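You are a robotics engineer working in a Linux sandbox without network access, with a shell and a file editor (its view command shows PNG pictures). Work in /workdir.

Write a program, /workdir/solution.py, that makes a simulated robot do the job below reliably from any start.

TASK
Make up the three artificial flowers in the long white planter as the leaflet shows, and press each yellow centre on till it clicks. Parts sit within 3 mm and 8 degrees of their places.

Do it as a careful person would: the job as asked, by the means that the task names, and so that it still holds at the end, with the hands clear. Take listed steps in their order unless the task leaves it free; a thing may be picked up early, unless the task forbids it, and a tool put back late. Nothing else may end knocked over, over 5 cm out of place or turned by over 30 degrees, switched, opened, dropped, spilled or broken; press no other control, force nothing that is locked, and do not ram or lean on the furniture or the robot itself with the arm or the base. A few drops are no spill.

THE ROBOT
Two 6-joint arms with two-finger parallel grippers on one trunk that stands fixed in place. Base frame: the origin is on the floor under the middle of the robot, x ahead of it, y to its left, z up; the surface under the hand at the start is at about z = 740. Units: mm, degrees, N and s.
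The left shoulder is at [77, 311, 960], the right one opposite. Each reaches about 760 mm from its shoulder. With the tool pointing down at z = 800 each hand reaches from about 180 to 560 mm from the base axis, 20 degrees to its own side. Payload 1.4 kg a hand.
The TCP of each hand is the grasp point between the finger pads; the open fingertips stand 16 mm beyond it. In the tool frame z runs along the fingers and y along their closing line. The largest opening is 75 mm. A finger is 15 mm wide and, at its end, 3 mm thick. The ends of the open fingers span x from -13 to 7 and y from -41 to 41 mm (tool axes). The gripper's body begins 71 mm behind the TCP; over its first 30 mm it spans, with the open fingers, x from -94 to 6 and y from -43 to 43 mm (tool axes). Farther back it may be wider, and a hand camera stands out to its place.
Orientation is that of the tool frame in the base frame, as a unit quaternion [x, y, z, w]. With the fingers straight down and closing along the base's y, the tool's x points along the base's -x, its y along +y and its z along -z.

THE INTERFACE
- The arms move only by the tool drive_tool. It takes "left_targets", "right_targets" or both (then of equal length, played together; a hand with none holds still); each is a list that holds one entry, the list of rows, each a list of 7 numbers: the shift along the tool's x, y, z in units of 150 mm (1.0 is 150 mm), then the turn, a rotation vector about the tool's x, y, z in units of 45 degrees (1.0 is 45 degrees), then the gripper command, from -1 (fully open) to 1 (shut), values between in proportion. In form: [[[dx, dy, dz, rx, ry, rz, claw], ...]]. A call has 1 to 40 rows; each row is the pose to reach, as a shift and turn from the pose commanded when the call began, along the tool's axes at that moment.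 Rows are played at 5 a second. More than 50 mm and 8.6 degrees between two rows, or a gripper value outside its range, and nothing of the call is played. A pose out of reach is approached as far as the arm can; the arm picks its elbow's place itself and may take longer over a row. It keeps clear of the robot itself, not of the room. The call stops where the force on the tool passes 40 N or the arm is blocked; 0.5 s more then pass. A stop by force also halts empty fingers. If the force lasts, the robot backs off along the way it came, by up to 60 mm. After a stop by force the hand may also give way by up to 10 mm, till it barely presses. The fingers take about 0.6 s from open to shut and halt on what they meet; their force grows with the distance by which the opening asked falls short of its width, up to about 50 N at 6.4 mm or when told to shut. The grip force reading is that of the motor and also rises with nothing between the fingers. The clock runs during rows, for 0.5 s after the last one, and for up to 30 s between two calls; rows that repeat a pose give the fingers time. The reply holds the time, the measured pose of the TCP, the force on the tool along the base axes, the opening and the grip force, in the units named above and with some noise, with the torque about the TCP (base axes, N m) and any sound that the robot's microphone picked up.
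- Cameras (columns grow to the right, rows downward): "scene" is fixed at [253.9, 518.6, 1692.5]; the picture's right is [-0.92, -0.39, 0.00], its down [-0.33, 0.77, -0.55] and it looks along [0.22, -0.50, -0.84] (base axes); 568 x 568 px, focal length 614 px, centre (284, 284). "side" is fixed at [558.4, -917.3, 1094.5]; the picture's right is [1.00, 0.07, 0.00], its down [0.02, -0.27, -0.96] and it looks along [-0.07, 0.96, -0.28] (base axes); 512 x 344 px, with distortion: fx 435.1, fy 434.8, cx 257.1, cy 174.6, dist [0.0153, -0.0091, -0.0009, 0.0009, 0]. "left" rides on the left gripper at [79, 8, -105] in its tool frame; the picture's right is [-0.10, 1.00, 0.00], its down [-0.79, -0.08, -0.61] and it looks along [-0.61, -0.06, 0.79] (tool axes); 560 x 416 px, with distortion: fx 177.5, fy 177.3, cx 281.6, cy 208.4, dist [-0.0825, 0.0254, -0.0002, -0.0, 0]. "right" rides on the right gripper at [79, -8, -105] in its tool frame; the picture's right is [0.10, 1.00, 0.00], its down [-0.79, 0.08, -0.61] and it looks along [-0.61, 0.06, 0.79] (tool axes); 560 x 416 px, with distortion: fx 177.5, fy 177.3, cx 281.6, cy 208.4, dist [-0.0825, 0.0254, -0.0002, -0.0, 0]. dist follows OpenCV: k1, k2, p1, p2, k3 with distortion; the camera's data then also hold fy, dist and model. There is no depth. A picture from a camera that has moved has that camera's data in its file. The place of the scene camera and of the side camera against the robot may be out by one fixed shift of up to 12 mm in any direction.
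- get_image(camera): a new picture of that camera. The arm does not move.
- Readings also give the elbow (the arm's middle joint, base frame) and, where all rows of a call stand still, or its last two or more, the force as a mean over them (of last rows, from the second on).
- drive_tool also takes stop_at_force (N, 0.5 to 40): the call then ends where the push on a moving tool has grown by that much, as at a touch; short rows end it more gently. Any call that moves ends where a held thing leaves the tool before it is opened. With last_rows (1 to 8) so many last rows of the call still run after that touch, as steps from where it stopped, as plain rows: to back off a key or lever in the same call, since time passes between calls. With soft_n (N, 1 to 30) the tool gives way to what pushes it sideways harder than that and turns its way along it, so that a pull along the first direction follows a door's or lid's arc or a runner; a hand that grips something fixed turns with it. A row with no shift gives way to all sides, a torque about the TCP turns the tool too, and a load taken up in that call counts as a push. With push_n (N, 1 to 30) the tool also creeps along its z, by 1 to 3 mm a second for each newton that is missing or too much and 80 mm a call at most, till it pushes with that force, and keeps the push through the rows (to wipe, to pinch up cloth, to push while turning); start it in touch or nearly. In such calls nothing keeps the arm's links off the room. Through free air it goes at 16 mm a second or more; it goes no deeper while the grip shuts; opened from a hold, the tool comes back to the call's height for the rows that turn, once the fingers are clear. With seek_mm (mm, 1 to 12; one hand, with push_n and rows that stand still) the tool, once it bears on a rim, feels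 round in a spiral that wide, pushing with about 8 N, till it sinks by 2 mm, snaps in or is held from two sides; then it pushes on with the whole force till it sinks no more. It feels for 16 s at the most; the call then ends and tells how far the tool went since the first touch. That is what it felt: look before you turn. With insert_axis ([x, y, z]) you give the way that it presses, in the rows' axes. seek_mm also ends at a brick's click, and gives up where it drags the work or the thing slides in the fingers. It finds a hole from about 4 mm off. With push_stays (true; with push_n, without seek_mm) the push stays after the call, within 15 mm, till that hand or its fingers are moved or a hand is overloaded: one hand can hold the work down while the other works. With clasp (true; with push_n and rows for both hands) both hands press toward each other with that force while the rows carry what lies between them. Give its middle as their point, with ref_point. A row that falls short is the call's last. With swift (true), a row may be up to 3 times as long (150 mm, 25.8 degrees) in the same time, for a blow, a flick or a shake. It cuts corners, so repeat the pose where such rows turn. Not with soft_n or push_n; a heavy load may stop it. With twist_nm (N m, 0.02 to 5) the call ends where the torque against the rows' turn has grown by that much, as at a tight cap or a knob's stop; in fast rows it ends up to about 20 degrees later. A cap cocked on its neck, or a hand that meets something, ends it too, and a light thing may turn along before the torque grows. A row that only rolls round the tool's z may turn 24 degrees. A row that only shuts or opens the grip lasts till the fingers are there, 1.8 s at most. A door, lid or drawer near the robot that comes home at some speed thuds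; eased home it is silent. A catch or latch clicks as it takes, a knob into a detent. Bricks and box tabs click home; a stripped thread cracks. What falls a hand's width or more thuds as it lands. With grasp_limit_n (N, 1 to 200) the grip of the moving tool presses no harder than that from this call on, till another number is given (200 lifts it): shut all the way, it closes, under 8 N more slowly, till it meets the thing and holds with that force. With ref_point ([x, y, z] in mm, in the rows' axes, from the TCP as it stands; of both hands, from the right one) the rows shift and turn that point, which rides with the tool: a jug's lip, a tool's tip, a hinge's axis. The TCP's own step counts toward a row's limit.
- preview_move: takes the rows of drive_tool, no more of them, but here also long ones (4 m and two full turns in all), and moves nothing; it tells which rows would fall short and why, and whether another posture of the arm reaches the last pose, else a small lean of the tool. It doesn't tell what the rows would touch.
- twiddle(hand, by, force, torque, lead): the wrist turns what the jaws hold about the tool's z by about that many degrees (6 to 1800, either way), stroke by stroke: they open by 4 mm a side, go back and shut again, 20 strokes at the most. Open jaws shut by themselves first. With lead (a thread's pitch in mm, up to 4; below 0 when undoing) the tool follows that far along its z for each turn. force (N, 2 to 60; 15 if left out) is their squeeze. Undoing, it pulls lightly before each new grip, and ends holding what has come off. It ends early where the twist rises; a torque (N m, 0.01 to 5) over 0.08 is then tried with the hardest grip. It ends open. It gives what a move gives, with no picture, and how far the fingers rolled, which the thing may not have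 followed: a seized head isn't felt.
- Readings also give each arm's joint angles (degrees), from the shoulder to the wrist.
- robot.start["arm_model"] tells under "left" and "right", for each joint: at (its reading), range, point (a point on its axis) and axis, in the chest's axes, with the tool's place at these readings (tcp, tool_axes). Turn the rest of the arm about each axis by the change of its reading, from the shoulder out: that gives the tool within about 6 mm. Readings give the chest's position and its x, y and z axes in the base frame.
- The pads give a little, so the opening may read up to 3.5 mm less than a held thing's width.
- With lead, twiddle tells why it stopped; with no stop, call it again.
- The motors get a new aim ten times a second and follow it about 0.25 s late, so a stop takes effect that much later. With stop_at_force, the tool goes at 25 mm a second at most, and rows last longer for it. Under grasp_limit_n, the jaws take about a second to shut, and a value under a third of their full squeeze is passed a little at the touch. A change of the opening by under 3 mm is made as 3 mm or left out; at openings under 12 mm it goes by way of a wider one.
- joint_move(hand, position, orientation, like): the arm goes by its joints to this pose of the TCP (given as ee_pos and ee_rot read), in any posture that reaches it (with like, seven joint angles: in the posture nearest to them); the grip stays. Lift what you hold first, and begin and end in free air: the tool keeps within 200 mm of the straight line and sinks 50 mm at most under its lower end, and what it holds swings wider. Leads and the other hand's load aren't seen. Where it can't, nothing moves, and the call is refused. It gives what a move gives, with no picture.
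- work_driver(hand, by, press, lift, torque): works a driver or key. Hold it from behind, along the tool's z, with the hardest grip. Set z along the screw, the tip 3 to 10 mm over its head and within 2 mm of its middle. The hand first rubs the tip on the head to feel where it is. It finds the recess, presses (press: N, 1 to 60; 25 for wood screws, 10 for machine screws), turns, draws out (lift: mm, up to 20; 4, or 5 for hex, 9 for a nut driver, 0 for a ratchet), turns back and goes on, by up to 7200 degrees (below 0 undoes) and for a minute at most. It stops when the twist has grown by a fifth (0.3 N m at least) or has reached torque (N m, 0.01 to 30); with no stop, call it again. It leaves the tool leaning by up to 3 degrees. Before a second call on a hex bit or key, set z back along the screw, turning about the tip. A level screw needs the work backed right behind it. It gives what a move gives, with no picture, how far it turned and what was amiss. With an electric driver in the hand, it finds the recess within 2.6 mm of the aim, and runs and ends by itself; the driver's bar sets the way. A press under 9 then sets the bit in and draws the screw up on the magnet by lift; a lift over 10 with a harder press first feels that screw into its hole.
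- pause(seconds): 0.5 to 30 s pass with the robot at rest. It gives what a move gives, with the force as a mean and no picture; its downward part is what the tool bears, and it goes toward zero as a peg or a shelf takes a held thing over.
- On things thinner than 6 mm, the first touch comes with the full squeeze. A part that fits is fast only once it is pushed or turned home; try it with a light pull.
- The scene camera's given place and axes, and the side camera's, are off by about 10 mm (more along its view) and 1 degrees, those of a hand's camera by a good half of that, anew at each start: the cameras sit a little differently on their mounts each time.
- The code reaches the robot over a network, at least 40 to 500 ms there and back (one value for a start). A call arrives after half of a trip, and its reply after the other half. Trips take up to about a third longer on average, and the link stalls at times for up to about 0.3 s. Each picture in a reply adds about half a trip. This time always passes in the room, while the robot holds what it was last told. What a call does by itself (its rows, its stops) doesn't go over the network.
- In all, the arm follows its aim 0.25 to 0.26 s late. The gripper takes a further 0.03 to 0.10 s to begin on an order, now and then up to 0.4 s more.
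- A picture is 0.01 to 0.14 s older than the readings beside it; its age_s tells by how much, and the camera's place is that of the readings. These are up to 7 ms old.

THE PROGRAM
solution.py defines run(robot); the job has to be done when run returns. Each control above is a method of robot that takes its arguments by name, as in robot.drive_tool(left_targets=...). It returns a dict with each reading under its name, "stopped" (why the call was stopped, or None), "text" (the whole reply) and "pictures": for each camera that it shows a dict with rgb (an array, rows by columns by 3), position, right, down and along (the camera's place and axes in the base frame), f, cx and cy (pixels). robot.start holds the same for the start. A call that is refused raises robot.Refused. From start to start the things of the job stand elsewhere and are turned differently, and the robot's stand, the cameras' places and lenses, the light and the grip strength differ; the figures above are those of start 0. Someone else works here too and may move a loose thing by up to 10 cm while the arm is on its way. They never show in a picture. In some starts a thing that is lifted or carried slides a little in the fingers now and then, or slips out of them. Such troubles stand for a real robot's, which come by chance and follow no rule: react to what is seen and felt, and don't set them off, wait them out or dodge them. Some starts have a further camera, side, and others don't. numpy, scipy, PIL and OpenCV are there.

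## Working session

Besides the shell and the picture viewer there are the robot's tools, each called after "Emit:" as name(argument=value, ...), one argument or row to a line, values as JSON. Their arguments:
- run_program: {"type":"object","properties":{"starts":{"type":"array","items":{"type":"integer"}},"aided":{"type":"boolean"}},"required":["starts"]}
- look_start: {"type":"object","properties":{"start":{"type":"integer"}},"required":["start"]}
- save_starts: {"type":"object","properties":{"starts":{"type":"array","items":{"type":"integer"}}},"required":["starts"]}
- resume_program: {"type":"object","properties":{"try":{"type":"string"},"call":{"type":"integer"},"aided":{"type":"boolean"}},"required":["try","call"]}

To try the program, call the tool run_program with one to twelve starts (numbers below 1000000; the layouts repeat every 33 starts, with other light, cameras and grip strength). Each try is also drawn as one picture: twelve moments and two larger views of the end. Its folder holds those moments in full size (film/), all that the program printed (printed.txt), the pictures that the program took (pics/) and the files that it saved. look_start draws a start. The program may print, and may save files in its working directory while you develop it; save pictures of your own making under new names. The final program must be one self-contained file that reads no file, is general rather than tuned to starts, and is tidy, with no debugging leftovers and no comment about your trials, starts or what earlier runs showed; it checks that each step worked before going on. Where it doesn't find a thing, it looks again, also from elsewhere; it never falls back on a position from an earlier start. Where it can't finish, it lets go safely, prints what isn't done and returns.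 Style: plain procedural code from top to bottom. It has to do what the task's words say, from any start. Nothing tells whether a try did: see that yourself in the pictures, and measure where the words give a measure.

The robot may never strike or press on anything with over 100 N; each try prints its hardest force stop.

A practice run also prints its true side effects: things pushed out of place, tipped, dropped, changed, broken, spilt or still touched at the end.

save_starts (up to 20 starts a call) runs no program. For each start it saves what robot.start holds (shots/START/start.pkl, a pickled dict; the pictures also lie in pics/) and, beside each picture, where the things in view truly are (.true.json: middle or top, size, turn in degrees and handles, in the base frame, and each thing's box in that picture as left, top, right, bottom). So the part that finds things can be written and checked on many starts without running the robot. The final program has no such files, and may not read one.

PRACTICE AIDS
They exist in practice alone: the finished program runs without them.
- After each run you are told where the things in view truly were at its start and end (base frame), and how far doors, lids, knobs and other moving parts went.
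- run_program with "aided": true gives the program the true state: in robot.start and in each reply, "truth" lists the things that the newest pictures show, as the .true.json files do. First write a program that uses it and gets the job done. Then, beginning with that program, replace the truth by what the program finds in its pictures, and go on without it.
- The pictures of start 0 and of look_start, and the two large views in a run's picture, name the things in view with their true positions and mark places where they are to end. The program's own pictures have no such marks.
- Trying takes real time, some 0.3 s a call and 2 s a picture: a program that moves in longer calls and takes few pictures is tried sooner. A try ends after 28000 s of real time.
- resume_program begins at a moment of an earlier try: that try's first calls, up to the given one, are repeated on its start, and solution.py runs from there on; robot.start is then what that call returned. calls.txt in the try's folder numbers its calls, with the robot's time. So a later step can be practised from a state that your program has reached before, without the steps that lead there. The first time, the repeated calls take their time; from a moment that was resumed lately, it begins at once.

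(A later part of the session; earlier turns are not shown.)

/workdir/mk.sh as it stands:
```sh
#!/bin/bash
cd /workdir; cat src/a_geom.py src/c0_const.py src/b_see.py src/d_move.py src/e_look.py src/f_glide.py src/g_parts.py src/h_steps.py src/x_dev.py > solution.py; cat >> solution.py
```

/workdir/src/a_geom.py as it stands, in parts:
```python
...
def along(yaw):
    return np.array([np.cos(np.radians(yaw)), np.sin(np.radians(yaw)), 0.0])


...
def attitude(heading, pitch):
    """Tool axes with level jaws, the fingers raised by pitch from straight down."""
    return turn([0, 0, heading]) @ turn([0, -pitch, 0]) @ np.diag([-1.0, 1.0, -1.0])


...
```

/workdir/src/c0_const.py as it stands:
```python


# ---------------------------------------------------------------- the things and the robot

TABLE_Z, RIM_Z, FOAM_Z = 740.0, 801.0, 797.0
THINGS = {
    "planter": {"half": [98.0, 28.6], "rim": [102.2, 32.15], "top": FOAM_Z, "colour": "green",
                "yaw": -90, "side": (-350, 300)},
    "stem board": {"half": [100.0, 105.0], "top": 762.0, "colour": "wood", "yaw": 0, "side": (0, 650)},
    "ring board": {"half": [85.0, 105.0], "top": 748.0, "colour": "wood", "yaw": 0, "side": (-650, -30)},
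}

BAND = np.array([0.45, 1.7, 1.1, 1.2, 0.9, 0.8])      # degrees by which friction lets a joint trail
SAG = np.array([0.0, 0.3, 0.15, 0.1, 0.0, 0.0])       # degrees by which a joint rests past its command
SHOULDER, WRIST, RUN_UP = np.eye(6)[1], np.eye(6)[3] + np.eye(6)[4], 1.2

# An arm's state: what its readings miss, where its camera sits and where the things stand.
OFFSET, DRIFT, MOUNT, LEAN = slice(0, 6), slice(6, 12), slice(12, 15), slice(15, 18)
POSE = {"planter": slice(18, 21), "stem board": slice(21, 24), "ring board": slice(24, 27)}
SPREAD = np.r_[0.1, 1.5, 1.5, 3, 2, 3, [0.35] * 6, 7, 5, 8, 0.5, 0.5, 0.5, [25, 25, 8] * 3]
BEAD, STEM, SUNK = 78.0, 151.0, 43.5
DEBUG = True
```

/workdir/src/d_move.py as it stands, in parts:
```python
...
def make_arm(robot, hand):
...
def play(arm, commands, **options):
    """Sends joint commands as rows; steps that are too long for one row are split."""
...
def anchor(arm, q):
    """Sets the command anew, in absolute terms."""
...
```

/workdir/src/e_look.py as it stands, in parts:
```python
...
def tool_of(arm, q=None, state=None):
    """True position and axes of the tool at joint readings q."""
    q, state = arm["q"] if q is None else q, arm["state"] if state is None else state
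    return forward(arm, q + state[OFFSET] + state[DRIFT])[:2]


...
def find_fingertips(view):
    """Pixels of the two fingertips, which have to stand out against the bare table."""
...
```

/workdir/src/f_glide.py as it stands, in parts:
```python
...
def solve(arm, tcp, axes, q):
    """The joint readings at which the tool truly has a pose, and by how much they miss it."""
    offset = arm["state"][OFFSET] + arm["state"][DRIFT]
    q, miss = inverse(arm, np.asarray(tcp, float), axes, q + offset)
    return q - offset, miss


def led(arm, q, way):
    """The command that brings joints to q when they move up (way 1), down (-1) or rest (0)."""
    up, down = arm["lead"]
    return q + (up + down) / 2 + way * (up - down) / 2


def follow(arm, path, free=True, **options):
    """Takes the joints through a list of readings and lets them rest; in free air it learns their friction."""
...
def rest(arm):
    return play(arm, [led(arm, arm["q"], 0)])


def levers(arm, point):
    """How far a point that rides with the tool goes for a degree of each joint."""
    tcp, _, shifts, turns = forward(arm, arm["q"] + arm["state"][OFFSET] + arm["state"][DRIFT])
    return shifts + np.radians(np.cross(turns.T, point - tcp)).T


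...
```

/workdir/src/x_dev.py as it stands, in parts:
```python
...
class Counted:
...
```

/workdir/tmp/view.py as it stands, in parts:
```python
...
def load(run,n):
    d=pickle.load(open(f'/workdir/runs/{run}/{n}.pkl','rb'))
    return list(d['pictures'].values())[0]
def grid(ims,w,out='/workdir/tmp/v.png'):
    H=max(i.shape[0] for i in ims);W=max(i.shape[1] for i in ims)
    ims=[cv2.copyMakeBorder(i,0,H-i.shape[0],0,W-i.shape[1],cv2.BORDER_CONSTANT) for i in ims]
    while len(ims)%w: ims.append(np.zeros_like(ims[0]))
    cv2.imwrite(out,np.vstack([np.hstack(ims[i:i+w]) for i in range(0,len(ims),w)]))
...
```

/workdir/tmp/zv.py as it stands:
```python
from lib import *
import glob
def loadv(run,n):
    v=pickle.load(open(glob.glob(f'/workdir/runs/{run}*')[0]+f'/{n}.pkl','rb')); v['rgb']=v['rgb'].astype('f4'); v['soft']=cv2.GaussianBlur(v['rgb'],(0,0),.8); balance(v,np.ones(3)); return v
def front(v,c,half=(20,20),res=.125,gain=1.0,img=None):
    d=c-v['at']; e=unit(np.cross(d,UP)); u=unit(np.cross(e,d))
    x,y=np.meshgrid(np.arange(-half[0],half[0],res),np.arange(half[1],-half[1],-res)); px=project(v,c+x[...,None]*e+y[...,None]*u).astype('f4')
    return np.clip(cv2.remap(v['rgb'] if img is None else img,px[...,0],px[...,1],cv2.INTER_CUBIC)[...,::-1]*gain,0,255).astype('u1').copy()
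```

Emit:
run_program(
  starts=[0,2,14,31],
  aided=true,
)

```text
start 0: the program crashed; ended at 73 s after 58 calls; force stops 0; side effects: fl stem2 is still touched; picture: runs/015_start0/film.png
truly, at the start (base frame, mm): flower planter middle [531.0, -54.0, 770.0], turned -84.0 degrees; flower stem middle [647.0, 336.0, 819.0], turned 60.0 degrees; leaf collar middle [587.0, 371.0, 772.0], turned -30.0 degrees; large petal ring middle [570.0, -323.0, 756.0], turned 93.0 degrees; small petal ring middle [489.0, -398.0, 757.0], turned 93.0 degrees; flower stem middle [612.0, 275.0, 819.0], turned 60.0 degrees; leaf collar middle [551.0, 310.0, 772.0], turned -30.0 degrees; large petal ring middle [574.0, -393.0, 756.0], turned 93.0 degrees; small petal ring middle [482.0, -258.0, 757.0], turned 93.0 degrees; flower stem middle [576.0, 215.0, 819.0], turned 60.0 degrees; leaf collar middle [516.0, 250.0, 772.0], turned -30.0 degrees; large petal ring middle [567.0, -253.0, 756.0], turned 93.0 degrees; small petal ring middle [485.0, -328.0, 757.0], turned 93.0 degrees; flower centre middle [528.0, 405.0, 770.0], turned 60.0 degrees; flower centre middle [493.0, 345.0, 770.0], turned 60.0 degrees; flower centre middle [457.0, 285.0, 770.0], turned 60.0 degrees
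truly, at the end (base frame, mm): flower planter middle [531.0, -54.0, 770.0], turned -84.0 degrees; flower stem middle [647.0, 336.0, 819.0], turned 60.0 degrees; leaf collar middle [587.0, 371.0, 772.0], turned -30.0 degrees; large petal ring middle [570.0, -323.0, 756.0], turned 93.0 degrees; small petal ring middle [489.0, -398.0, 757.0], turned 93.0 degrees; flower stem middle [612.0, 275.0, 819.0], turned 60.0 degrees; leaf collar middle [551.0, 310.0, 772.0], turned -30.0 degrees; large petal ring middle [574.0, -393.0, 756.0], turned 93.0 degrees; small petal ring middle [482.0, -258.0, 757.0], turned 93.0 degrees; flower stem middle [540.0, -126.0, 881.0], turned 31.0 degrees; leaf collar middle [516.0, 250.0, 772.0], turned -30.0 degrees; large petal ring middle [567.0, -253.0, 756.0], turned 93.0 degrees; small petal ring middle [485.0, -328.0, 757.0], turned 93.0 degrees; flower centre middle [528.0, 405.0, 770.0], turned 60.0 degrees; flower centre middle [493.0, 345.0, 770.0], turned 60.0 degrees; flower centre middle [457.0, 285.0, 770.0], turned 60.0 degrees
wall 3560.8435933589935
mount True [ 4.5  0.4 -9.   0.1  0.  -0.1]
[True, True] [ 0.  -0.2 -0.4  0.6  3.7 -3.7] [ 558.2  -70.9  -86.3    0.     0.     0.   529.4 -345.5    0.2]
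mount True [ 7.6 -2.4 -3.4 -0.   0.1  0.2]
[True, True] [ 0.  -0.5 -0.6 -2.3 -1.  -1.1] [541.8 -77.4 -88.8 576.6 291.6 -34.4   0.    0.    0. ]
left stem board True 0.73 [574.8 301.7 -30.8] [ 0.   0.3  0.3  0.2 -0.2  0.2]
at [-1.2 -1.   1.2] [-0.2 -0.1  0.3]
5.5 [([576.0, 214.0, 820.0], 59.0, 0)]
left planter True 0.98 [547.  -67.7 -85.3] [ 0.1  0.3  0.1  0.1 -0.1 -0.1]
right planter True 0.97 [544.2 -67.9 -85.4] [-0.   0.2 -0.  -0.1  0.1 -0. ]
   bars 0.96 0.97 beads [877.9   1.5 875.5   1.3] miss [-4.   5.8] height 2.9 lean [0.7 0.7]
   bars 0.97 0.98 beads [882.7   1.6 880.4   1.2] miss [-0.5  2.7] height 7.7 lean [ 0.  -0.2]
   bars 0.96 0.99 beads [879.7   1.6 877.1   1.7] miss [ 1.7 -2.6] height 4.7 lean [-0.7 -0.7]
   bars 0.97 0.98 beads [881.5   1.7 878.7   1.4] miss [1.2 0.5] height 6.5 lean [-0.3 -0.5]
   bars 0.97 0.98 beads [882.6   1.7 880.8   1.2] miss [-1.8  1. ] height 7.6 lean [0.2 0.2]
   bars 0.96 0.98 beads [883.    1.6 880.7   1.2] miss [-1.6  1.5] height 8.0 lean [0.1 0. ]
   bars 0.97 0.99 beads [881.4   1.7 878.2   1.2] miss [ 0.7 -0.6] height 6.4 lean [-0.3 -0.4]
   bars 0.97 0.99 beads [880.5   1.7 877.9   1.6] miss [ 1.  -2.2] height 5.5 lean [-0.5 -0.5]
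   bars 0.96 0.99 beads [882.6   1.7 880.9   1.4] miss [-1.1  1.3] height 7.6 lean [ 0.2 -0.1]
   bars 0.97 0.99 beads [880.6   1.6 878.2   1.6] miss [ 1.7 -1.6] height 5.6 lean [-0.6 -0.7]
   bars 0.97 0.98 beads [883.1   1.6 881.1   1.3] miss [-1.   1.3] height 8.1 lean [ 0.2 -0. ]
   bars 0.97 0.99 beads [883.    1.7 881.1   1.5] miss [-1.3  0.3] height 8.0 lean [-0.1 -0. ]
gap None [([540.0, -126.0, 881.0], 31.0, 2)] t 72.6
Traceback (most recent call last):
  File "solution.py", line 776, in run
    for k in range(3): stem(rb,L,R,k)
                       ~~~~^^^^^^^^^^
  File "solution.py", line 765, in stem
    p=tool_of(L)[0]; r=dip(L,gap+7); print('dip',tool_of(L)[0]-p,truth(r,'stem',hole),truth(r,'planter'))
                             ~~~^~
TypeError: unsupported operand type(s) for +: 'NoneType' and 'int'

start 2: the program crashed; ended at 97 s after 69 calls; force stops 0; side effects: fl stem2 is still touched; picture: runs/015_start2/film.png
truly, at the start (base frame, mm): flower planter middle [533.0, -47.0, 770.0], turned -100.0 degrees; flower stem middle [608.0, 382.0, 819.0], turned 113.0 degrees; leaf collar middle [543.0, 354.0, 772.0], turned 23.0 degrees; large petal ring middle [549.0, -321.0, 756.0], turned 96.0 degrees; small petal ring middle [472.0, -400.0, 757.0], turned 96.0 degrees; flower stem middle [635.0, 317.0, 819.0], turned 113.0 degrees; leaf collar middle [570.0, 290.0, 772.0], turned 23.0 degrees; large petal ring middle [556.0, -391.0, 756.0], turned 96.0 degrees; small petal ring middle [458.0, -261.0, 757.0], turned 96.0 degrees; flower stem middle [662.0, 252.0, 819.0], turned 113.0 degrees; leaf collar middle [597.0, 225.0, 772.0], turned 23.0 degrees; large petal ring middle [542.0, -251.0, 756.0], turned 96.0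 degrees; small petal ring middle [465.0, -330.0, 757.0], turned 96.0 degrees; flower centre middle [480.0, 328.0, 770.0], turned 113.0 degrees; flower centre middle [508.0, 263.0, 770.0], turned 113.0 degrees; flower centre middle [535.0, 199.0, 770.0], turned 113.0 degrees
truly, at the end (base frame, mm): flower planter middle [533.0, -47.0, 770.0], turned -100.0 degrees; flower stem middle [608.0, 380.0, 819.0], turned 112.0 degrees; leaf collar middle [543.0, 353.0, 772.0], turned 22.0 degrees; large petal ring middle [549.0, -321.0, 756.0], turned 96.0 degrees; small petal ring middle [472.0, -400.0, 757.0], turned 96.0 degrees; flower stem middle [635.0, 315.0, 819.0], turned 112.0 degrees; leaf collar middle [570.0, 288.0, 772.0], turned 22.0 degrees; large petal ring middle [556.0, -391.0, 756.0], turned 96.0 degrees; small petal ring middle [458.0, -261.0, 757.0], turned 96.0 degrees; flower stem middle [524.0, -124.0, 876.0], turned 72.0 degrees; leaf collar middle [597.0, 223.0, 772.0], turned 22.0 degrees; large petal ring middle [542.0, -251.0, 756.0], turned 96.0 degrees; small petal ring middle [465.0, -330.0, 757.0], turned 96.0 degrees; flower centre middle [480.0, 328.0, 770.0], turned 112.0 degrees; flower centre middle [507.0, 263.0, 770.0], turned 112.0 degrees; flower centre middle [534.0, 198.0, 770.0], turned 112.0 degrees
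wall 3560.6912100315094
mount True [-4.4  4.9 -2.  -0.1 -0.1 -0.1]
[True, True] [ 0.  -0.7 -0.7 -1.8  0.7 -2. ] [ 549.3  -40.3  -96.3    0.     0.     0.   520.2 -325.2    8.7]
mount False [0. 0. 0. 0. 0. 0.]
[True, True] [0.  0.8 0.5 0.8 0.1 0.2] [540.9 -57.3 -99.3 565.  294.7  24.    0.    0.    0. ]
left stem board True 0.82 [561.8 289.1  23.1] [-0.1  0.2  0.1  0.2  0.  -0. ]
at [ 0.5 -0.7  2.4] [ 0.  -0.2 -0.3]
5.6 [([662.0, 250.0, 820.0], 113.0, 1)]
left planter True 0.97 [ 523.3  -54.2 -100.1] [ 0.1  0.2  0.1  0.1 -0.  -0.1]
right planter True 0.97 [551.1 -46.4 -98.2] [ 0.   0.  -0.1 -0.1 -0.1  0.1]
   bars 0.97 0.97 beads [896.8   1.6 874.2   1.4] miss [ 1.1 -0.9] height 21.8 lean [0.4 0.1]
   bars 0.92 0.96 beads [896.9   1.  874.7   1.1] miss [-5.   5.3] height 22.0 lean [1.7 1.8]
   bars 0.92 0.95 beads [895.    1.  872.6   1.1] miss [-2.7  4. ] height 20.0 lean [1.3 1.3]
   bars 0.92 0.96 beads [895.4   1.  872.6   1.2] miss [-1.2  3.5] height 20.4 lean [1.3 1.1]
   bars 0.92 0.97 beads [894.3   1.  872.2   1.2] miss [0.9 3.2] height 19.3 lean [1.3 0.8]
   bars 0.92 0.97 beads [894.6   1.  873.3   1.1] miss [-0.5  7.1] height 19.6 lean [1.3 0.7]
   bars 0.91 0.96 beads [894.4   0.9 871.6   1.2] miss [-3.3 10.6] height 19.5 lean [1.9 1.2]
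   bars 0.92 0.96 beads [894.6   1.  871.7   1.4] miss [-1.6  9.9] height 19.7 lean [2.1 1.5]
   bars 0.92 0.96 beads [894.5   1.1 871.7   1.2] miss [-3.4  9.2] height 19.5 lean [2.  1.6]
   bars 0.92 0.95 beads [894.3   1.1 871.7   1.3] miss [-2.4  7.2] height 19.3 lean [2.  1.3]
   bars 0.91 0.96 beads [894.3   1.1 872.8   1.1] miss [0.9 2.9] height 19.3 lean [1.3 0.9]
   bars 0.92 0.96 beads [872.9   0.7 871.5   1.2] miss [-2.5  8. ] height -2.1 lean [1.4 0.8]
gap None [([524.0, -124.0, 876.0], 72.0, 2)] t 96.9
Traceback (most recent call last):
  File "solution.py", line 776, in run
    for k in range(3): stem(rb,L,R,k)
                       ~~~~^^^^^^^^^^
  File "solution.py", line 765, in stem
    p=tool_of(L)[0]; r=dip(L,gap+7); print('dip',tool_of(L)[0]-p,truth(r,'stem',hole),truth(r,'planter'))
                             ~~~^~
TypeError: unsupported operand type(s) for +: 'NoneType' and 'int'

start 14: the program crashed; ended at 70 s after 58 calls; force stops 0; side effects: fl stem2 is still touched; picture: runs/015_start14/film.png
truly, at the start (base frame, mm): flower planter middle [544.0, -54.0, 770.0], turned -91.0 degrees; flower stem middle [661.0, 371.0, 819.0], turned 80.0 degrees; leaf collar middle [592.0, 383.0, 772.0], turned -10.0 degrees; large petal ring middle [557.0, -324.0, 756.0], turned 111.0 degrees; small petal ring middle [503.0, -421.0, 757.0], turned 111.0 degrees; flower stem middle [649.0, 302.0, 819.0], turned 80.0 degrees; leaf collar middle [580.0, 314.0, 772.0], turned -10.0 degrees; large petal ring middle [582.0, -389.0, 756.0], turned 111.0 degrees; small petal ring middle [453.0, -290.0, 757.0], turned 111.0 degrees; flower stem middle [636.0, 233.0, 819.0], turned 80.0 degrees; leaf collar middle [567.0, 245.0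, 772.0], turned -10.0 degrees; large petal ring middle [532.0, -259.0, 756.0], turned 111.0 degrees; small petal ring middle [478.0, -355.0, 757.0], turned 111.0 degrees; flower centre middle [525.0, 395.0, 770.0], turned 80.0 degrees; flower centre middle [513.0, 326.0, 770.0], turned 80.0 degrees; flower centre middle [501.0, 258.0, 770.0], turned 80.0 degrees
truly, at the end (base frame, mm): flower planter middle [544.0, -54.0, 770.0], turned -91.0 degrees; flower stem middle [661.0, 371.0, 819.0], turned 80.0 degrees; leaf collar middle [592.0, 383.0, 772.0], turned -10.0 degrees; large petal ring middle [557.0, -324.0, 756.0], turned 111.0 degrees; small petal ring middle [503.0, -421.0, 757.0], turned 111.0 degrees; flower stem middle [649.0, 302.0, 819.0], turned 80.0 degrees; leaf collar middle [580.0, 314.0, 772.0], turned -10.0 degrees; large petal ring middle [582.0, -389.0, 756.0], turned 111.0 degrees; small petal ring middle [453.0, -290.0, 757.0], turned 111.0 degrees; flower stem middle [545.0, -125.0, 882.0], turned 46.0 degrees; leaf collar middle [567.0, 245.0, 772.0], turned -10.0 degrees; large petal ring middle [532.0, -259.0, 756.0], turned 111.0 degrees; small petal ring middle [478.0, -355.0, 757.0], turned 111.0 degrees; flower centre middle [525.0, 395.0, 770.0], turned 80.0 degrees; flower centre middle [513.0, 326.0, 770.0], turned 80.0 degrees; flower centre middle [501.0, 258.0, 770.0], turned 80.0 degrees
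wall 3560.8561115264893
mount True [ 5.8  0.  -2.  -0.   0.1  0. ]
[True, True] [-0.   0.4  0.   3.  -0.1  0.3] [ 554.9  -53.5  -90.9    0.     0.     0.   506.9 -342.6   20. ]
mount True [-6.8 -2.8  4.3  0.  -0.1  0.1]
[True, True] [-0.  -0.2 -0.3  0.5  1.  -1. ] [547.8 -68.5 -94.  594.3 307.6 -12.9   0.    0.    0. ]
left stem board True 0.85 [589.2 316.8  -9.6] [-0.   0.3  0.2  0.2 -0.1  0.1]
at [ 0.2 -0.7  3.8] [-0.3 -0.3  0.1]
5.3 [([636.0, 233.0, 819.0], 80.0, 0)]
left planter True 0.94 [549.4 -57.9 -91.2] [ 0.1  0.2 -0.   0.  -0.1 -0. ]
right planter True 0.96 [539.3 -50.  -90.4] [-0.1  0.2 -0.1 -0.1  0.1  0. ]
   bars 0.97 0.97 beads [877.4   1.7 877.6   1.3] miss [-0.7  0.1] height 2.4 lean [0.5 0.2]
   bars 0.98 0.97 beads [883.4   1.5 883.1   1.1] miss [-0.5  1.7] height 8.4 lean [1.1 0.8]
   bars 0.97 0.97 beads [882.7   1.7 882.8   1.2] miss [-1.4 -0.2] height 7.7 lean [0.9 0.9]
   bars 0.97 0.96 beads [881.4   1.6 881.5   1.3] miss [ 1.2 -0.7] height 6.4 lean [0.5 0.2]
   bars 0.97 0.97 beads [882.7   1.6 882.8   1.3] miss [-0.5  0.2] height 7.7 lean [0.8 0.7]
   bars 0.97 0.96 beads [882.8   1.6 882.9   1.2] miss [-0.4  0.5] height 7.8 lean [1.  0.8]
   bars 0.97 0.97 beads [881.5   1.5 881.7   1.1] miss [ 1.1 -0.3] height 6.5 lean [0.7 0.3]
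   bars 0.98 0.96 beads [881.7   1.6 881.6   1.1] miss [ 1.2 -0.4] height 6.7 lean [0.7 0.3]
   bars 0.98 0.98 beads [883.    1.6 883.1   1.2] miss [-0.9  1. ] height 8.0 lean [1.  0.8]
   bars 0.97 0.96 beads [881.1   1.6 881.2   1.3] miss [ 1.5 -0.6] height 6.1 lean [0.5 0.2]
   bars 0.98 0.97 beads [883.3   1.6 883.1   1.1] miss [-1.2  0.6] height 8.3 lean [0.8 0.7]
   bars 0.97 0.96 beads [881.3   1.5 881.5   1.2] miss [ 0.7 -1.1] height 6.3 lean [0.6 0.4]
gap None [([545.0, -125.0, 882.0], 46.0, 1)] t 69.9
Traceback (most recent call last):
  File "solution.py", line 776, in run
    for k in range(3): stem(rb,L,R,k)
                       ~~~~^^^^^^^^^^
  File "solution.py", line 765, in stem
    p=tool_of(L)[0]; r=dip(L,gap+7); print('dip',tool_of(L)[0]-p,truth(r,'stem',hole),truth(r,'planter'))
                             ~~~^~
TypeError: unsupported operand type(s) for +: 'NoneType' and 'int'

start 31: the program crashed; ended at 109 s after 82 calls; force stops 0; side effects: fl stem1 is still touched; picture: runs/015_start31/film.png
truly, at the start (base frame, mm): flower planter middle [555.0, -40.0, 770.0], turned -110.0 degrees; flower stem middle [620.0, 396.0, 819.0], turned 97.0 degrees; leaf collar middle [551.0, 387.0, 772.0], turned 7.0 degrees; large petal ring middle [562.0, -325.0, 756.0], turned 96.0 degrees; small petal ring middle [485.0, -404.0, 757.0], turned 96.0 degrees; flower stem middle [629.0, 326.0, 819.0], turned 97.0 degrees; leaf collar middle [559.0, 318.0, 772.0], turned 7.0 degrees; large petal ring middle [569.0, -394.0, 756.0], turned 96.0 degrees; small petal ring middle [470.0, -265.0, 757.0], turned 96.0 degrees; flower stem middle [637.0, 257.0, 819.0], turned 97.0 degrees; leaf collar middle [568.0, 248.0, 772.0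], turned 7.0 degrees; large petal ring middle [554.0, -255.0, 756.0], turned 96.0 degrees; small petal ring middle [477.0, -335.0, 757.0], turned 96.0 degrees; flower centre middle [483.0, 379.0, 770.0], turned 97.0 degrees; flower centre middle [492.0, 310.0, 770.0], turned 97.0 degrees; flower centre middle [500.0, 240.0, 770.0], turned 97.0 degrees
truly, at the end (base frame, mm): flower planter middle [555.0, -40.0, 770.0], turned -110.0 degrees; flower stem middle [620.0, 395.0, 819.0], turned 97.0 degrees; leaf collar middle [551.0, 387.0, 772.0], turned 7.0 degrees; large petal ring middle [562.0, -325.0, 756.0], turned 96.0 degrees; small petal ring middle [485.0, -404.0, 757.0], turned 96.0 degrees; flower stem middle [555.0, -40.0, 882.0], turned 62.0 degrees; leaf collar middle [559.0, 317.0, 772.0], turned 7.0 degrees; large petal ring middle [569.0, -394.0, 756.0], turned 96.0 degrees; small petal ring middle [470.0, -265.0, 757.0], turned 96.0 degrees; flower stem middle [530.0, -105.0, 829.0], turned 63.0 degrees; leaf collar middle [568.0, 248.0, 772.0], turned 7.0 degrees; large petal ring middle [554.0, -255.0, 756.0], turned 96.0 degrees; small petal ring middle [477.0, -335.0, 757.0], turned 96.0 degrees; flower centre middle [483.0, 379.0, 770.0], turned 97.0 degrees; flower centre middle [500.0, 240.0, 770.0], turned 97.0 degrees; petal board middle [522.0, -330.0, 748.0], turned -84.0 degrees
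)] t None
dip [-0.7  0.3 -8.2] [([531.0, -106.0, 874.0], 63.0, 1)] [([555.0, -40.0, 770.0], -110.0, 0)]
down [ -0.7  -0.3 -44.7] [([531.0, -106.0, 837.0], 63.0, 1)] [([555.0, -40.0, 770.0], -110.0, 0)] [-0.8  0.1 -0.4]
open [([530.0, -105.0, 829.0], 63.0, 0)]
end [([530.0, -105.0, 829.0], 63.0, 0)] [([555.0, -40.0, 770.0], -110.0, 0)] 54.6 [[ 0.6  1.4  1.   1.1  0.9  0.8]
 [-0.5 -2.  -1.3 -1.1 -0.9 -0.8]]
left stem board True 0.96 [592.4 316.6   6. ] [ 0.1  0.   0.1  0.2 -0.1  0.2]
at [ 1.2 -1.   3.3] [-0.1 -0.4 -0.2]
5.1 [([629.0, 325.0, 820.0], 97.0, 1)]
left planter True 0.96 [ 576.8  -48.5 -111.1] [-0.   0.1  0.  -0.   0.  -0. ]
right planter True 0.93 [ 561.3  -38.5 -109.3] [ 0.1  0.1  0.   0.   0.1 -0.1]
   bars 0.97 0.96 beads [876.3   1.8 877.5   1.5] miss [3.8 1.3] height 1.3 lean [0.9 0.4]
   bars 0.98 0.95 beads [880.2   1.6 882.1   1.4] miss [1.6 0.5] height 5.2 lean [1.2 1.2]
   bars 0.97 0.96 beads [882.2   1.6 884.    1.5] miss [-1.6  0.4] height 7.3 lean [1.1 1.7]
   bars 0.98 0.95 beads [880.5   1.7 882.3   1.4] miss [ 0.6 -0.5] height 5.6 lean [1.1 1.3]
   bars 0.97 0.96 beads [881.7   1.7 883.2   1.4] miss [-0.5  0.7] height 6.7 lean [1.3 1.6]
   bars 0.97 0.96 beads [880.9   1.6 882.4   1.4] miss [ 0.5 -0. ] height 6.0 lean [1.2 1.4]
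   bars 0.97 0.96 beads [881.3   1.6 882.8   1.4] miss [-0.1 -0.4] height 6.4 lean [1.1 1.4]
   bars 0.96 0.96 beads [880.2   1.6 882.1   1.5] miss [ 1.1 -0.5] height 5.2 lean [0.9 1. ]
   bars 0.97 0.96 beads [883.4   1.7 884.8   1.4] miss [-1.8  1.4] height 8.5 lean [1.4 1.8]
   bars 0.97 0.95 beads [880.7   1.6 882.4   1.5] miss [ 1.3 -0.1] height 5.7 lean [1.1 1.1]
   bars 0.97 0.97 beads [882.2   1.6 883.7   1.4] miss [-0.8 -0.2] height 7.3 lean [1.2 1.6]
   bars 0.97 0.95 beads [881.    1.7 882.9   1.5] miss [ 0.4 -0.2] height 6.1 lean [1.1 1.2]
gap None [([530.0, -105.0, 829.0], 63.0, 0)] t 109.2
Traceback (most recent call last):
  File "solution.py", line 776, in run
    for k in range(3): stem(rb,L,R,k)
                       ~~~~^^^^^^^^^^
  File "solution.py", line 765, in stem
    p=tool_of(L)[0]; r=dip(L,gap+7); print('dip',tool_of(L)[0]-p,truth(r,'stem',hole),truth(r,'planter'))
                             ~~~^~
TypeError: unsupported operand type(s) for +: 'NoneType' and 'int'
```

```bash
cd /workdir/runs; grep wall 015*/printed.txt; cat 015_start0/printed.txt
```

```text
015_start0/printed.txt:wall 3560.8435933589935
015_start14/printed.txt:wall 3560.8561115264893
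015_start2/printed.txt:wall 3560.6912100315094
015_start31/printed.txt:wall 3559.420112848282
wall 3560.8435933589935
mount True [ 4.5  0.4 -9.   0.1  0.  -0.1]
[True, True] [ 0.  -0.2 -0.4  0.6  3.7 -3.7] [ 558.2  -70.9  -86.3    0.     0.     0.   529.4 -345.5    0.2]
mount True [ 7.6 -2.4 -3.4 -0.   0.1  0.2]
[True, True] [ 0.  -0.5 -0.6 -2.3 -1.  -1.1] [541.8 -77.4 -88.8 576.6 291.6 -34.4   0.    0.    0. ]
left stem board True 0.73 [574.8 301.7 -30.8] [ 0.   0.3  0.3  0.2 -0.2  0.2]
at [-1.2 -1.   1.2] [-0.2 -0.1  0.3]
5.5 [([576.0, 214.0, 820.0], 59.0, 0)]
left planter True 0.98 [547.  -67.7 -85.3] [ 0.1  0.3  0.1  0.1 -0.1 -0.1]
right planter True 0.97 [544.2 -67.9 -85.4] [-0.   0.2 -0.  -0.1  0.1 -0. ]
   bars 0.96 0.97 beads [877.9   1.5 875.5   1.3] miss [-4.   5.8] height 2.9 lean [0.7 0.7]
   bars 0.97 0.98 beads [882.7   1.6 880.4   1.2] miss [-0.5  2.7] height 7.7 lean [ 0.  -0.2]
   bars 0.96 0.99 beads [879.7   1.6 877.1   1.7] miss [ 1.7 -2.6] height 4.7 lean [-0.7 -0.7]
   bars 0.97 0.98 beads [881.5   1.7 878.7   1.4] miss [1.2 0.5] height 6.5 lean [-0.3 -0.5]
   bars 0.97 0.98 beads [882.6   1.7 880.8   1.2] miss [-1.8  1. ] height 7.6 lean [0.2 0.2]
   bars 0.96 0.98 beads [883.    1.6 880.7   1.2] miss [-1.6  1.5] height 8.0 lean [0.1 0. ]
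   bars 0.97 0.99 beads [881.4   1.7 878.2   1.2] miss [ 0.7 -0.6] height 6.4 lean [-0.3 -0.4]
   bars 0.97 0.99 beads [880.5   1.7 877.9   1.6] miss [ 1.  -2.2] height 5.5 lean [-0.5 -0.5]
   bars 0.96 0.99 beads [882.6   1.7 880.9   1.4] miss [-1.1  1.3] height 7.6 lean [ 0.2 -0.1]
   bars 0.97 0.99 beads [880.6   1.6 878.2   1.6] miss [ 1.7 -1.6] height 5.6 lean [-0.6 -0.7]
   bars 0.97 0.98 beads [883.1   1.6 881.1   1.3] miss [-1.   1.3] height 8.1 lean [ 0.2 -0. ]
   bars 0.97 0.99 beads [883.    1.7 881.1   1.5] miss [-1.3  0.3] height 8.0 lean [-0.1 -0. ]
gap None [([540.0, -126.0, 881.0], 31.0, 2)] t 72.6
Traceback (most recent call last):
  File "solution.py", line 776, in run
    for k in range(3): stem(rb,L,R,k)
                       ~~~~^^^^^^^^^^
  File "solution.py", line 765, in stem
    p=tool_of(L)[0]; r=dip(L,gap+7); print('dip',tool_of(L)[0]-p,truth(r,'stem',hole),truth(r,'planter'))
                             ~~~^~
TypeError: unsupported operand type(s) for +: 'NoneType' and 'int'
```

```bash
cd /workdir; ./mk.sh <<'E'
np.set_printoptions(precision=2)
def run(robot):
    import os; out=open('out.txt','w'); rng=np.random.default_rng(0)
    rb=Counted(robot); L=make_arm(rb,'left'); E=np.eye(6)[3]
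    q0=solve(L,[530,0,915.],attitude(-33,55),L['q'])[0]; anchor(L,q0); follow(L,np.linspace(q0-[2,2,2,2,2,2],q0,5)); rest(L)
    rad=lambda:(tool_of(L)[0]@along(-33)); base=L['q'].copy(); lev=levers(L,tool_of(L)[0])[:,3]@along(-33); r0=rad()
    for dist,n,hold in((1.2,3,1),(.5,1,2),(1.2,1,2),(2.5,1,2),(2.5,2,2),(1.5,1,0),(1.5,1,1),(4,2,2)):
        for way in(1,-1):
            e=[]
            for k in range(7):
                d=rng.uniform(-.3,.3); aim=base+d*E; w=way*E
                play(L,[led(L,aim-dist*w,-w)]*2+[led(L,aim-dist*w*i/n,w) for i in [*range(n-1,-1,-1)]+[0]*hold]+[led(L,aim,0)])
                e.append(rad()-r0-lev*d)
            print(dist,n,hold,way,'mean %.2f std %.2f dstd %.2f'%(np.mean(e[1:]),np.std(e[1:]),np.std(np.diff(e[1:]))/1.41),np.array(e),file=out,flush=True)
    for rows,amps in((1,(1.7,2.0,2.3,2.6)),(2,(1.2,1.4,1.6))):
      for amp in amps:
        e=[]
        for way in(1,1,1,-1,-1,-1):
            a=rad(); play(L,[led(L,L['q'],way*amp*E)]*rows+[led(L,L['q'],0)]); e.append(rad()-a)
        print('pulse',rows,amp,np.array(e),file=out,flush=True)
E
cd tmp; python - <<'E'
from zv import *
ims=[]
v=pickle.load(open('/workdir/runs/015_start2/left_mount.pkl','rb')); v['rgb']=v['rgb'].astype('f4'); v['soft']=cv2.GaussianBlur(v['rgb'],(0,0),.8)
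t=find_fingertips(v); print(t); im=v['rgb'][:,:,::-1].astype('u1').copy()
for q in t: cv2.circle(im,tuple(q.round().astype(int).tolist()),3,(0,0,255))
grid([im[::-1,::-1]],1)
E
```

```text
[[218.95 193.73]
 [326.99 184.78]]
```

Emit:
run_program(
  starts=[0,14,31],
  aided=true,
)

```text
start 0: the program ran to its end; ended at 262 s after 157 calls; force stops 0; side effects: none; picture: runs/016_start0/film.png
truly, at the start (base frame, mm): flower planter middle [531.0, -54.0, 770.0], turned -84.0 degrees; flower stem middle [647.0, 336.0, 819.0], turned 60.0 degrees; leaf collar middle [587.0, 371.0, 772.0], turned -30.0 degrees; large petal ring middle [570.0, -323.0, 756.0], turned 93.0 degrees; small petal ring middle [489.0, -398.0, 757.0], turned 93.0 degrees; flower stem middle [612.0, 275.0, 819.0], turned 60.0 degrees; leaf collar middle [551.0, 310.0, 772.0], turned -30.0 degrees; large petal ring middle [574.0, -393.0, 756.0], turned 93.0 degrees; small petal ring middle [482.0, -258.0, 757.0], turned 93.0 degrees; flower stem middle [576.0, 215.0, 819.0], turned 60.0 degrees; leaf collar middle [516.0, 250.0, 772.0], turned -30.0 degrees; large petal ring middle [567.0, -253.0, 756.0], turned 93.0 degrees; small petal ring middle [485.0, -328.0, 757.0], turned 93.0 degrees; flower centre middle [528.0, 405.0, 770.0], turned 60.0 degrees; flower centre middle [493.0, 345.0, 770.0], turned 60.0 degrees; flower centre middle [457.0, 285.0, 770.0], turned 60.0 degrees
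truly, at the end (base frame, mm): flower planter middle [531.0, -54.0, 770.0], turned -84.0 degrees; flower stem middle [647.0, 336.0, 819.0], turned 60.0 degrees; leaf collar middle [587.0, 371.0, 772.0], turned -30.0 degrees; large petal ring middle [570.0, -323.0, 756.0], turned 93.0 degrees; small petal ring middle [489.0, -398.0, 757.0], turned 93.0 degrees; flower stem middle [612.0, 275.0, 819.0], turned 60.0 degrees; leaf collar middle [551.0, 310.0, 772.0], turned -30.0 degrees; large petal ring middle [574.0, -393.0, 756.0], turned 93.0 degrees; small petal ring middle [482.0, -258.0, 757.0], turned 93.0 degrees; flower stem middle [576.0, 215.0, 819.0], turned 60.0 degrees; leaf collar middle [516.0, 250.0, 772.0], turned -30.0 degrees; large petal ring middle [567.0, -253.0, 756.0], turned 93.0 degrees; small petal ring middle [485.0, -328.0, 757.0], turned 93.0 degrees; flower centre middle [528.0, 405.0, 770.0], turned 60.0 degrees; flower centre middle [493.0, 345.0, 770.0], turned 60.0 degrees; flower centre middle [457.0, 285.0, 770.0], turned 60.0 degrees

start 14: the program ran to its end; ended at 256 s after 157 calls; force stops 0; side effects: none; picture: runs/016_start14/film.png
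truly, at the start (base frame, mm): flower planter middle [544.0, -54.0, 770.0], turned -91.0 degrees; flower stem middle [661.0, 371.0, 819.0], turned 80.0 degrees; leaf collar middle [592.0, 383.0, 772.0], turned -10.0 degrees; large petal ring middle [557.0, -324.0, 756.0], turned 111.0 degrees; small petal ring middle [503.0, -421.0, 757.0], turned 111.0 degrees; flower stem middle [649.0, 302.0, 819.0], turned 80.0 degrees; leaf collar middle [580.0, 314.0, 772.0], turned -10.0 degrees; large petal ring middle [582.0, -389.0, 756.0], turned 111.0 degrees; small petal ring middle [453.0, -290.0, 757.0], turned 111.0 degrees; flower stem middle [636.0, 233.0, 819.0], turned 80.0 degrees; leaf collar middle [567.0, 245.0, 772.0], turned -10.0 degrees; large petal ring middle [532.0, -259.0, 756.0], turned 111.0 degrees; small petal ring middle [478.0, -355.0, 757.0], turned 111.0 degrees; flower centre middle [525.0, 395.0, 770.0], turned 80.0 degrees; flower centre middle [513.0, 326.0, 770.0], turned 80.0 degrees; flower centre middle [501.0, 258.0, 770.0], turned 80.0 degrees
truly, at the end (base frame, mm): flower planter middle [544.0, -54.0, 770.0], turned -91.0 degrees; flower stem middle [661.0, 371.0, 819.0], turned 80.0 degrees; leaf collar middle [592.0, 383.0, 772.0], turned -10.0 degrees; large petal ring middle [557.0, -324.0, 756.0], turned 111.0 degrees; small petal ring middle [503.0, -421.0, 757.0], turned 111.0 degrees; flower stem middle [649.0, 302.0, 819.0], turned 80.0 degrees; leaf collar middle [580.0, 314.0, 772.0], turned -10.0 degrees; large petal ring middle [582.0, -389.0, 756.0], turned 111.0 degrees; small petal ring middle [453.0, -290.0, 757.0], turned 111.0 degrees; flower stem middle [636.0, 233.0, 819.0], turned 80.0 degrees; leaf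 collar middle [567.0, 245.0, 772.0], turned -10.0 degrees; large petal ring middle [532.0, -259.0, 756.0], turned 111.0 degrees; small petal ring middle [478.0, -355.0, 757.0], turned 111.0 degrees; flower centre middle [525.0, 395.0, 770.0], turned 80.0 degrees; flower centre middle [513.0, 326.0, 770.0], turned 80.0 degrees; flower centre middle [501.0, 258.0, 770.0], turned 80.0 degrees

start 31: the program ran to its end; ended at 256 s after 157 calls; force stops 0; side effects: none; picture: runs/016_start31/film.png
truly, at the start (base frame, mm): flower planter middle [555.0, -40.0, 770.0], turned -110.0 degrees; flower stem middle [620.0, 396.0, 819.0], turned 97.0 degrees; leaf collar middle [551.0, 387.0, 772.0], turned 7.0 degrees; large petal ring middle [562.0, -325.0, 756.0], turned 96.0 degrees; small petal ring middle [485.0, -404.0, 757.0], turned 96.0 degrees; flower stem middle [629.0, 326.0, 819.0], turned 97.0 degrees; leaf collar middle [559.0, 318.0, 772.0], turned 7.0 degrees; large petal ring middle [569.0, -394.0, 756.0], turned 96.0 degrees; small petal ring middle [470.0, -265.0, 757.0], turned 96.0 degrees; flower stem middle [637.0, 257.0, 819.0], turned 97.0 degrees; leaf collar middle [568.0, 248.0, 772.0], turned 7.0 degrees; large petal ring middle [554.0, -255.0, 756.0], turned 96.0 degrees; small petal ring middle [477.0, -335.0, 757.0], turned 96.0 degrees; flower centre middle [483.0, 379.0, 770.0], turned 97.0 degrees; flower centre middle [492.0, 310.0, 770.0], turned 97.0 degrees; flower centre middle [500.0, 240.0, 770.0], turned 97.0 degrees
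truly, at the end (base frame, mm): flower planter middle [555.0, -40.0, 770.0], turned -110.0 degrees; flower stem middle [620.0, 396.0, 819.0], turned 97.0 degrees; leaf collar middle [551.0, 387.0, 772.0], turned 7.0 degrees; large petal ring middle [562.0, -325.0, 756.0], turned 96.0 degrees; small petal ring middle [485.0, -404.0, 757.0], turned 96.0 degrees; flower stem middle [629.0, 326.0, 819.0], turned 97.0 degrees; leaf collar middle [559.0, 318.0, 772.0], turned 7.0 degrees; large petal ring middle [569.0, -394.0, 756.0], turned 96.0 degrees; small petal ring middle [470.0, -265.0, 757.0], turned 96.0 degrees; flower stem middle [637.0, 257.0, 819.0], turned 97.0 degrees; leaf collar middle [568.0, 248.0, 772.0], turned 7.0 degrees; large petal ring middle [554.0, -255.0, 756.0], turned 96.0 degrees; small petal ring middle [477.0, -335.0, 757.0], turned 96.0 degrees; flower centre middle [483.0, 379.0, 770.0], turned 97.0 degrees; flower centre middle [492.0, 310.0, 770.0], turned 97.0 degrees; flower centre middle [500.0, 240.0, 770.0], turned 97.0 degrees
```

```bash
cd /workdir/runs; for s in 0 14 31; do cat 016_start$s/out.txt; echo; done
```

```text
1.2 3 1 1 mean 1.04 std 0.28 dstd 0.32 [0.39 0.85 1.07 0.87 1.15 0.7  1.58]
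1.2 3 1 -1 mean -0.32 std 0.63 dstd 0.88 [-0.47 -0.19 -1.37  0.5  -0.57  0.35 -0.65]
0.5 1 2 1 mean 1.41 std 0.62 dstd 0.66 [0.33 0.82 2.14 1.75 1.52 1.88 0.36]
0.5 1 2 -1 mean 0.79 std 0.50 dstd 0.65 [1.31 0.42 1.35 0.68 0.   1.43 0.83]
1.2 1 2 1 mean 0.58 std 0.60 dstd 0.53 [1.73 1.27 0.42 0.02 0.09 0.15 1.55]
1.2 1 2 -1 mean 0.31 std 0.71 dstd 0.76 [ 1.15 -0.56 -0.07  1.32 -0.4   0.51  1.06]
2.5 1 2 1 mean 1.72 std 0.84 dstd 0.90 [0.8  0.26 2.38 1.63 1.17 2.83 2.07]
2.5 1 2 -1 mean 0.38 std 0.43 dstd 0.54 [ 0.35  0.78 -0.23  1.02  0.53  0.12  0.08]
2.5 2 2 1 mean 1.36 std 0.60 dstd 0.41 [1.71 1.93 1.73 1.4  1.96 0.72 0.39]
2.5 2 2 -1 mean 0.76 std 0.38 dstd 0.38 [0.64 0.64 0.29 0.72 0.41 1.38 1.09]
1.5 1 0 1 mean 3.47 std 0.38 dstd 0.34 [3.62 4.06 3.27 3.74 3.41 3.53 2.83]
1.5 1 0 -1 mean -1.64 std 0.26 dstd 0.31 [-1.51 -1.98 -1.24 -1.67 -1.5  -1.51 -1.95]
1.5 1 1 1 mean 2.10 std 0.52 dstd 0.30 [1.9  1.48 1.3  2.34 2.37 2.5  2.63]
1.5 1 1 -1 mean -0.03 std 0.40 dstd 0.47 [-0.45  0.58 -0.28  0.35 -0.58 -0.31  0.06]
4 2 2 1 mean 1.68 std 0.32 dstd 0.29 [1.12 1.64 1.57 1.56 1.51 1.4  2.37]
4 2 2 -1 mean 0.68 std 0.91 dstd 1.31 [ 0.76  0.17  2.32 -0.53  1.34  0.45  0.34]
pulse 1 1.7 [-0.03 -0.3   0.2   0.14  0.03 -0.03]
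pulse 1 2.0 [-0.89 -0.92 -0.13  1.94  0.77  1.02]
pulse 1 2.3 [-1.52 -0.95 -1.49  0.53  0.91  0.72]
pulse 1 2.6 [-1.55 -1.58 -1.06  1.74  1.59  2.11]
pulse 2 1.2 [-0.33 -0.02 -0.06  0.22 -0.03  0.08]
pulse 2 1.4 [-1.16 -1.7  -1.31  0.72  0.03 -0.22]
pulse 2 1.6 [-1.41 -0.78 -2.63  1.82  1.14  0.99]

1.2 3 1 1 mean 0.50 std 0.60 dstd 0.55 [-0.29 -0.05  0.49 -0.49  0.86  1.23  0.98]
1.2 3 1 -1 mean 0.77 std 0.37 dstd 0.21 [1.45 0.03 0.57 1.11 0.99 0.86 1.04]
0.5 1 2 1 mean 0.18 std 0.69 dstd 0.88 [-0.17  0.04 -0.7   1.02  0.77 -0.72  0.67]
0.5 1 2 -1 mean 0.97 std 0.34 dstd 0.34 [1.48 0.61 0.52 1.33 1.04 1.44 0.91]
1.2 1 2 1 mean 0.65 std 0.67 dstd 0.55 [ 0.78  1.49  0.18 -0.14  0.    0.85  1.49]
1.2 1 2 -1 mean 1.27 std 0.95 dstd 1.07 [ 1.17  1.92  2.63 -0.01  0.94  0.27  1.87]
2.5 1 2 1 mean 1.21 std 0.49 dstd 0.43 [1.47 0.92 2.02 1.71 1.1  0.68 0.81]
2.5 1 2 -1 mean 1.22 std 0.53 dstd 0.68 [0.65 1.58 1.19 0.97 2.14 0.46 0.96]
2.5 2 2 1 mean 1.18 std 0.20 dstd 0.23 [-0.    0.94  1.45  1.26  0.88  1.23  1.31]
2.5 2 2 -1 mean 1.46 std 0.67 dstd 0.53 [0.23 1.85 1.68 2.56 1.14 1.06 0.45]
1.5 1 0 1 mean 2.80 std 0.31 dstd 0.43 [2.81 3.03 2.62 2.89 2.31 3.28 2.69]
1.5 1 0 -1 mean -0.49 std 0.43 dstd 0.44 [-0.23 -0.2  -0.15 -1.32 -0.75 -0.29 -0.2 ]
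1.5 1 1 1 mean 1.90 std 0.59 dstd 0.70 [1.2  1.03 2.71 2.15 1.22 2.22 2.06]
1.5 1 1 -1 mean 0.79 std 0.61 dstd 0.63 [ 0.53  1.42  1.11  0.19  0.51 -0.06  1.56]
4 2 2 1 mean 0.76 std 0.62 dstd 0.70 [-0.32  0.7   0.05  0.45  1.33  0.22  1.79]
4 2 2 -1 mean 1.18 std 0.77 dstd 1.03 [0.55 0.73 1.23 1.27 0.15 2.68 1.02]
pulse 1 1.7 [-0.55 -0.02 -0.37  0.46  0.66  0.36]
pulse 1 2.0 [-0.93 -0.78 -0.97  1.46  1.27  1.06]
pulse 1 2.3 [-2.25 -3.13 -1.24  0.58  1.05  0.81]
pulse 1 2.6 [-2.33 -2.61 -1.53  2.78  1.    0.99]
pulse 2 1.2 [-2.8  -1.02 -2.03  1.25  0.81  1.25]
pulse 2 1.4 [-2.02 -1.53 -2.16  0.44  0.75  0.7 ]
pulse 2 1.6 [-2.52 -1.98 -2.87  2.52  2.23  2.03]

1.2 3 1 1 mean 0.59 std 0.51 dstd 0.57 [0.7  0.03 0.89 0.07 0.35 1.48 0.72]
1.2 3 1 -1 mean -0.39 std 0.46 dstd 0.47 [-1.27 -0.58 -0.84 -0.67  0.01 -0.7   0.46]
0.5 1 2 1 mean 0.03 std 0.42 dstd 0.57 [ 1.53  0.58 -0.64  0.27 -0.31  0.36 -0.08]
0.5 1 2 -1 mean 0.56 std 0.63 dstd 0.68 [ 0.09  0.62 -0.2   1.16  1.57  0.16  0.05]
1.2 1 2 1 mean 0.50 std 0.57 dstd 0.66 [ 0.7  -0.33  0.82  0.33  0.17  1.52  0.49]
1.2 1 2 -1 mean 0.07 std 0.38 dstd 0.41 [-0.26  0.06 -0.23  0.77  0.35 -0.31 -0.22]
2.5 1 2 1 mean 0.91 std 0.69 dstd 0.67 [0.14 0.01 1.58 1.96 0.89 0.2  0.82]
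2.5 1 2 -1 mean -0.43 std 0.42 dstd 0.34 [ 0.53  0.22 -0.42 -1.11 -0.72 -0.35 -0.19]
2.5 2 2 1 mean 0.75 std 0.63 dstd 0.77 [0.35 0.76 0.97 0.29 1.99 0.42 0.06]
2.5 2 2 -1 mean 0.28 std 0.41 dstd 0.47 [ 0.84  0.02  0.4  -0.38  0.39  0.97  0.25]
1.5 1 0 1 mean 3.27 std 0.14 dstd 0.19 [2.7  3.16 3.27 3.41 3.05 3.44 3.25]
1.5 1 0 -1 mean -1.35 std 0.31 dstd 0.24 [-1.67 -0.85 -1.24 -1.64 -1.31 -1.25 -1.81]
1.5 1 1 1 mean 1.84 std 0.63 dstd 0.66 [2.07 1.82 1.41 1.4  1.18 3.03 2.2 ]
1.5 1 1 -1 mean -0.51 std 0.35 dstd 0.36 [ 0.19 -1.05 -0.23 -0.84 -0.44 -0.5   0.  ]
4 2 2 1 mean 1.28 std 0.48 dstd 0.46 [0.85 2.03 1.1  1.31 0.69 0.83 1.74]
4 2 2 -1 mean 0.51 std 0.60 dstd 0.67 [0.68 0.51 0.09 0.08 0.04 1.76 0.61]
pulse 1 1.7 [-0.14 -0.14 -0.22  1.17  0.36  0.08]
pulse 1 2.0 [-0.44 -0.58 -0.88  0.78  0.75  0.64]
pulse 1 2.3 [-1.61 -0.91 -0.95  1.67  1.02  1.08]
pulse 1 2.6 [-2.16 -1.17 -1.66  1.94  1.36  1.55]
pulse 2 1.2 [-0.78 -0.75 -1.3   0.05  0.31  0.5 ]
pulse 2 1.4 [-0.44 -0.11 -0.5   0.16  0.14 -0.  ]
pulse 2 1.6 [-0.5  -0.22 -0.61  1.39  1.69  1.78]
```

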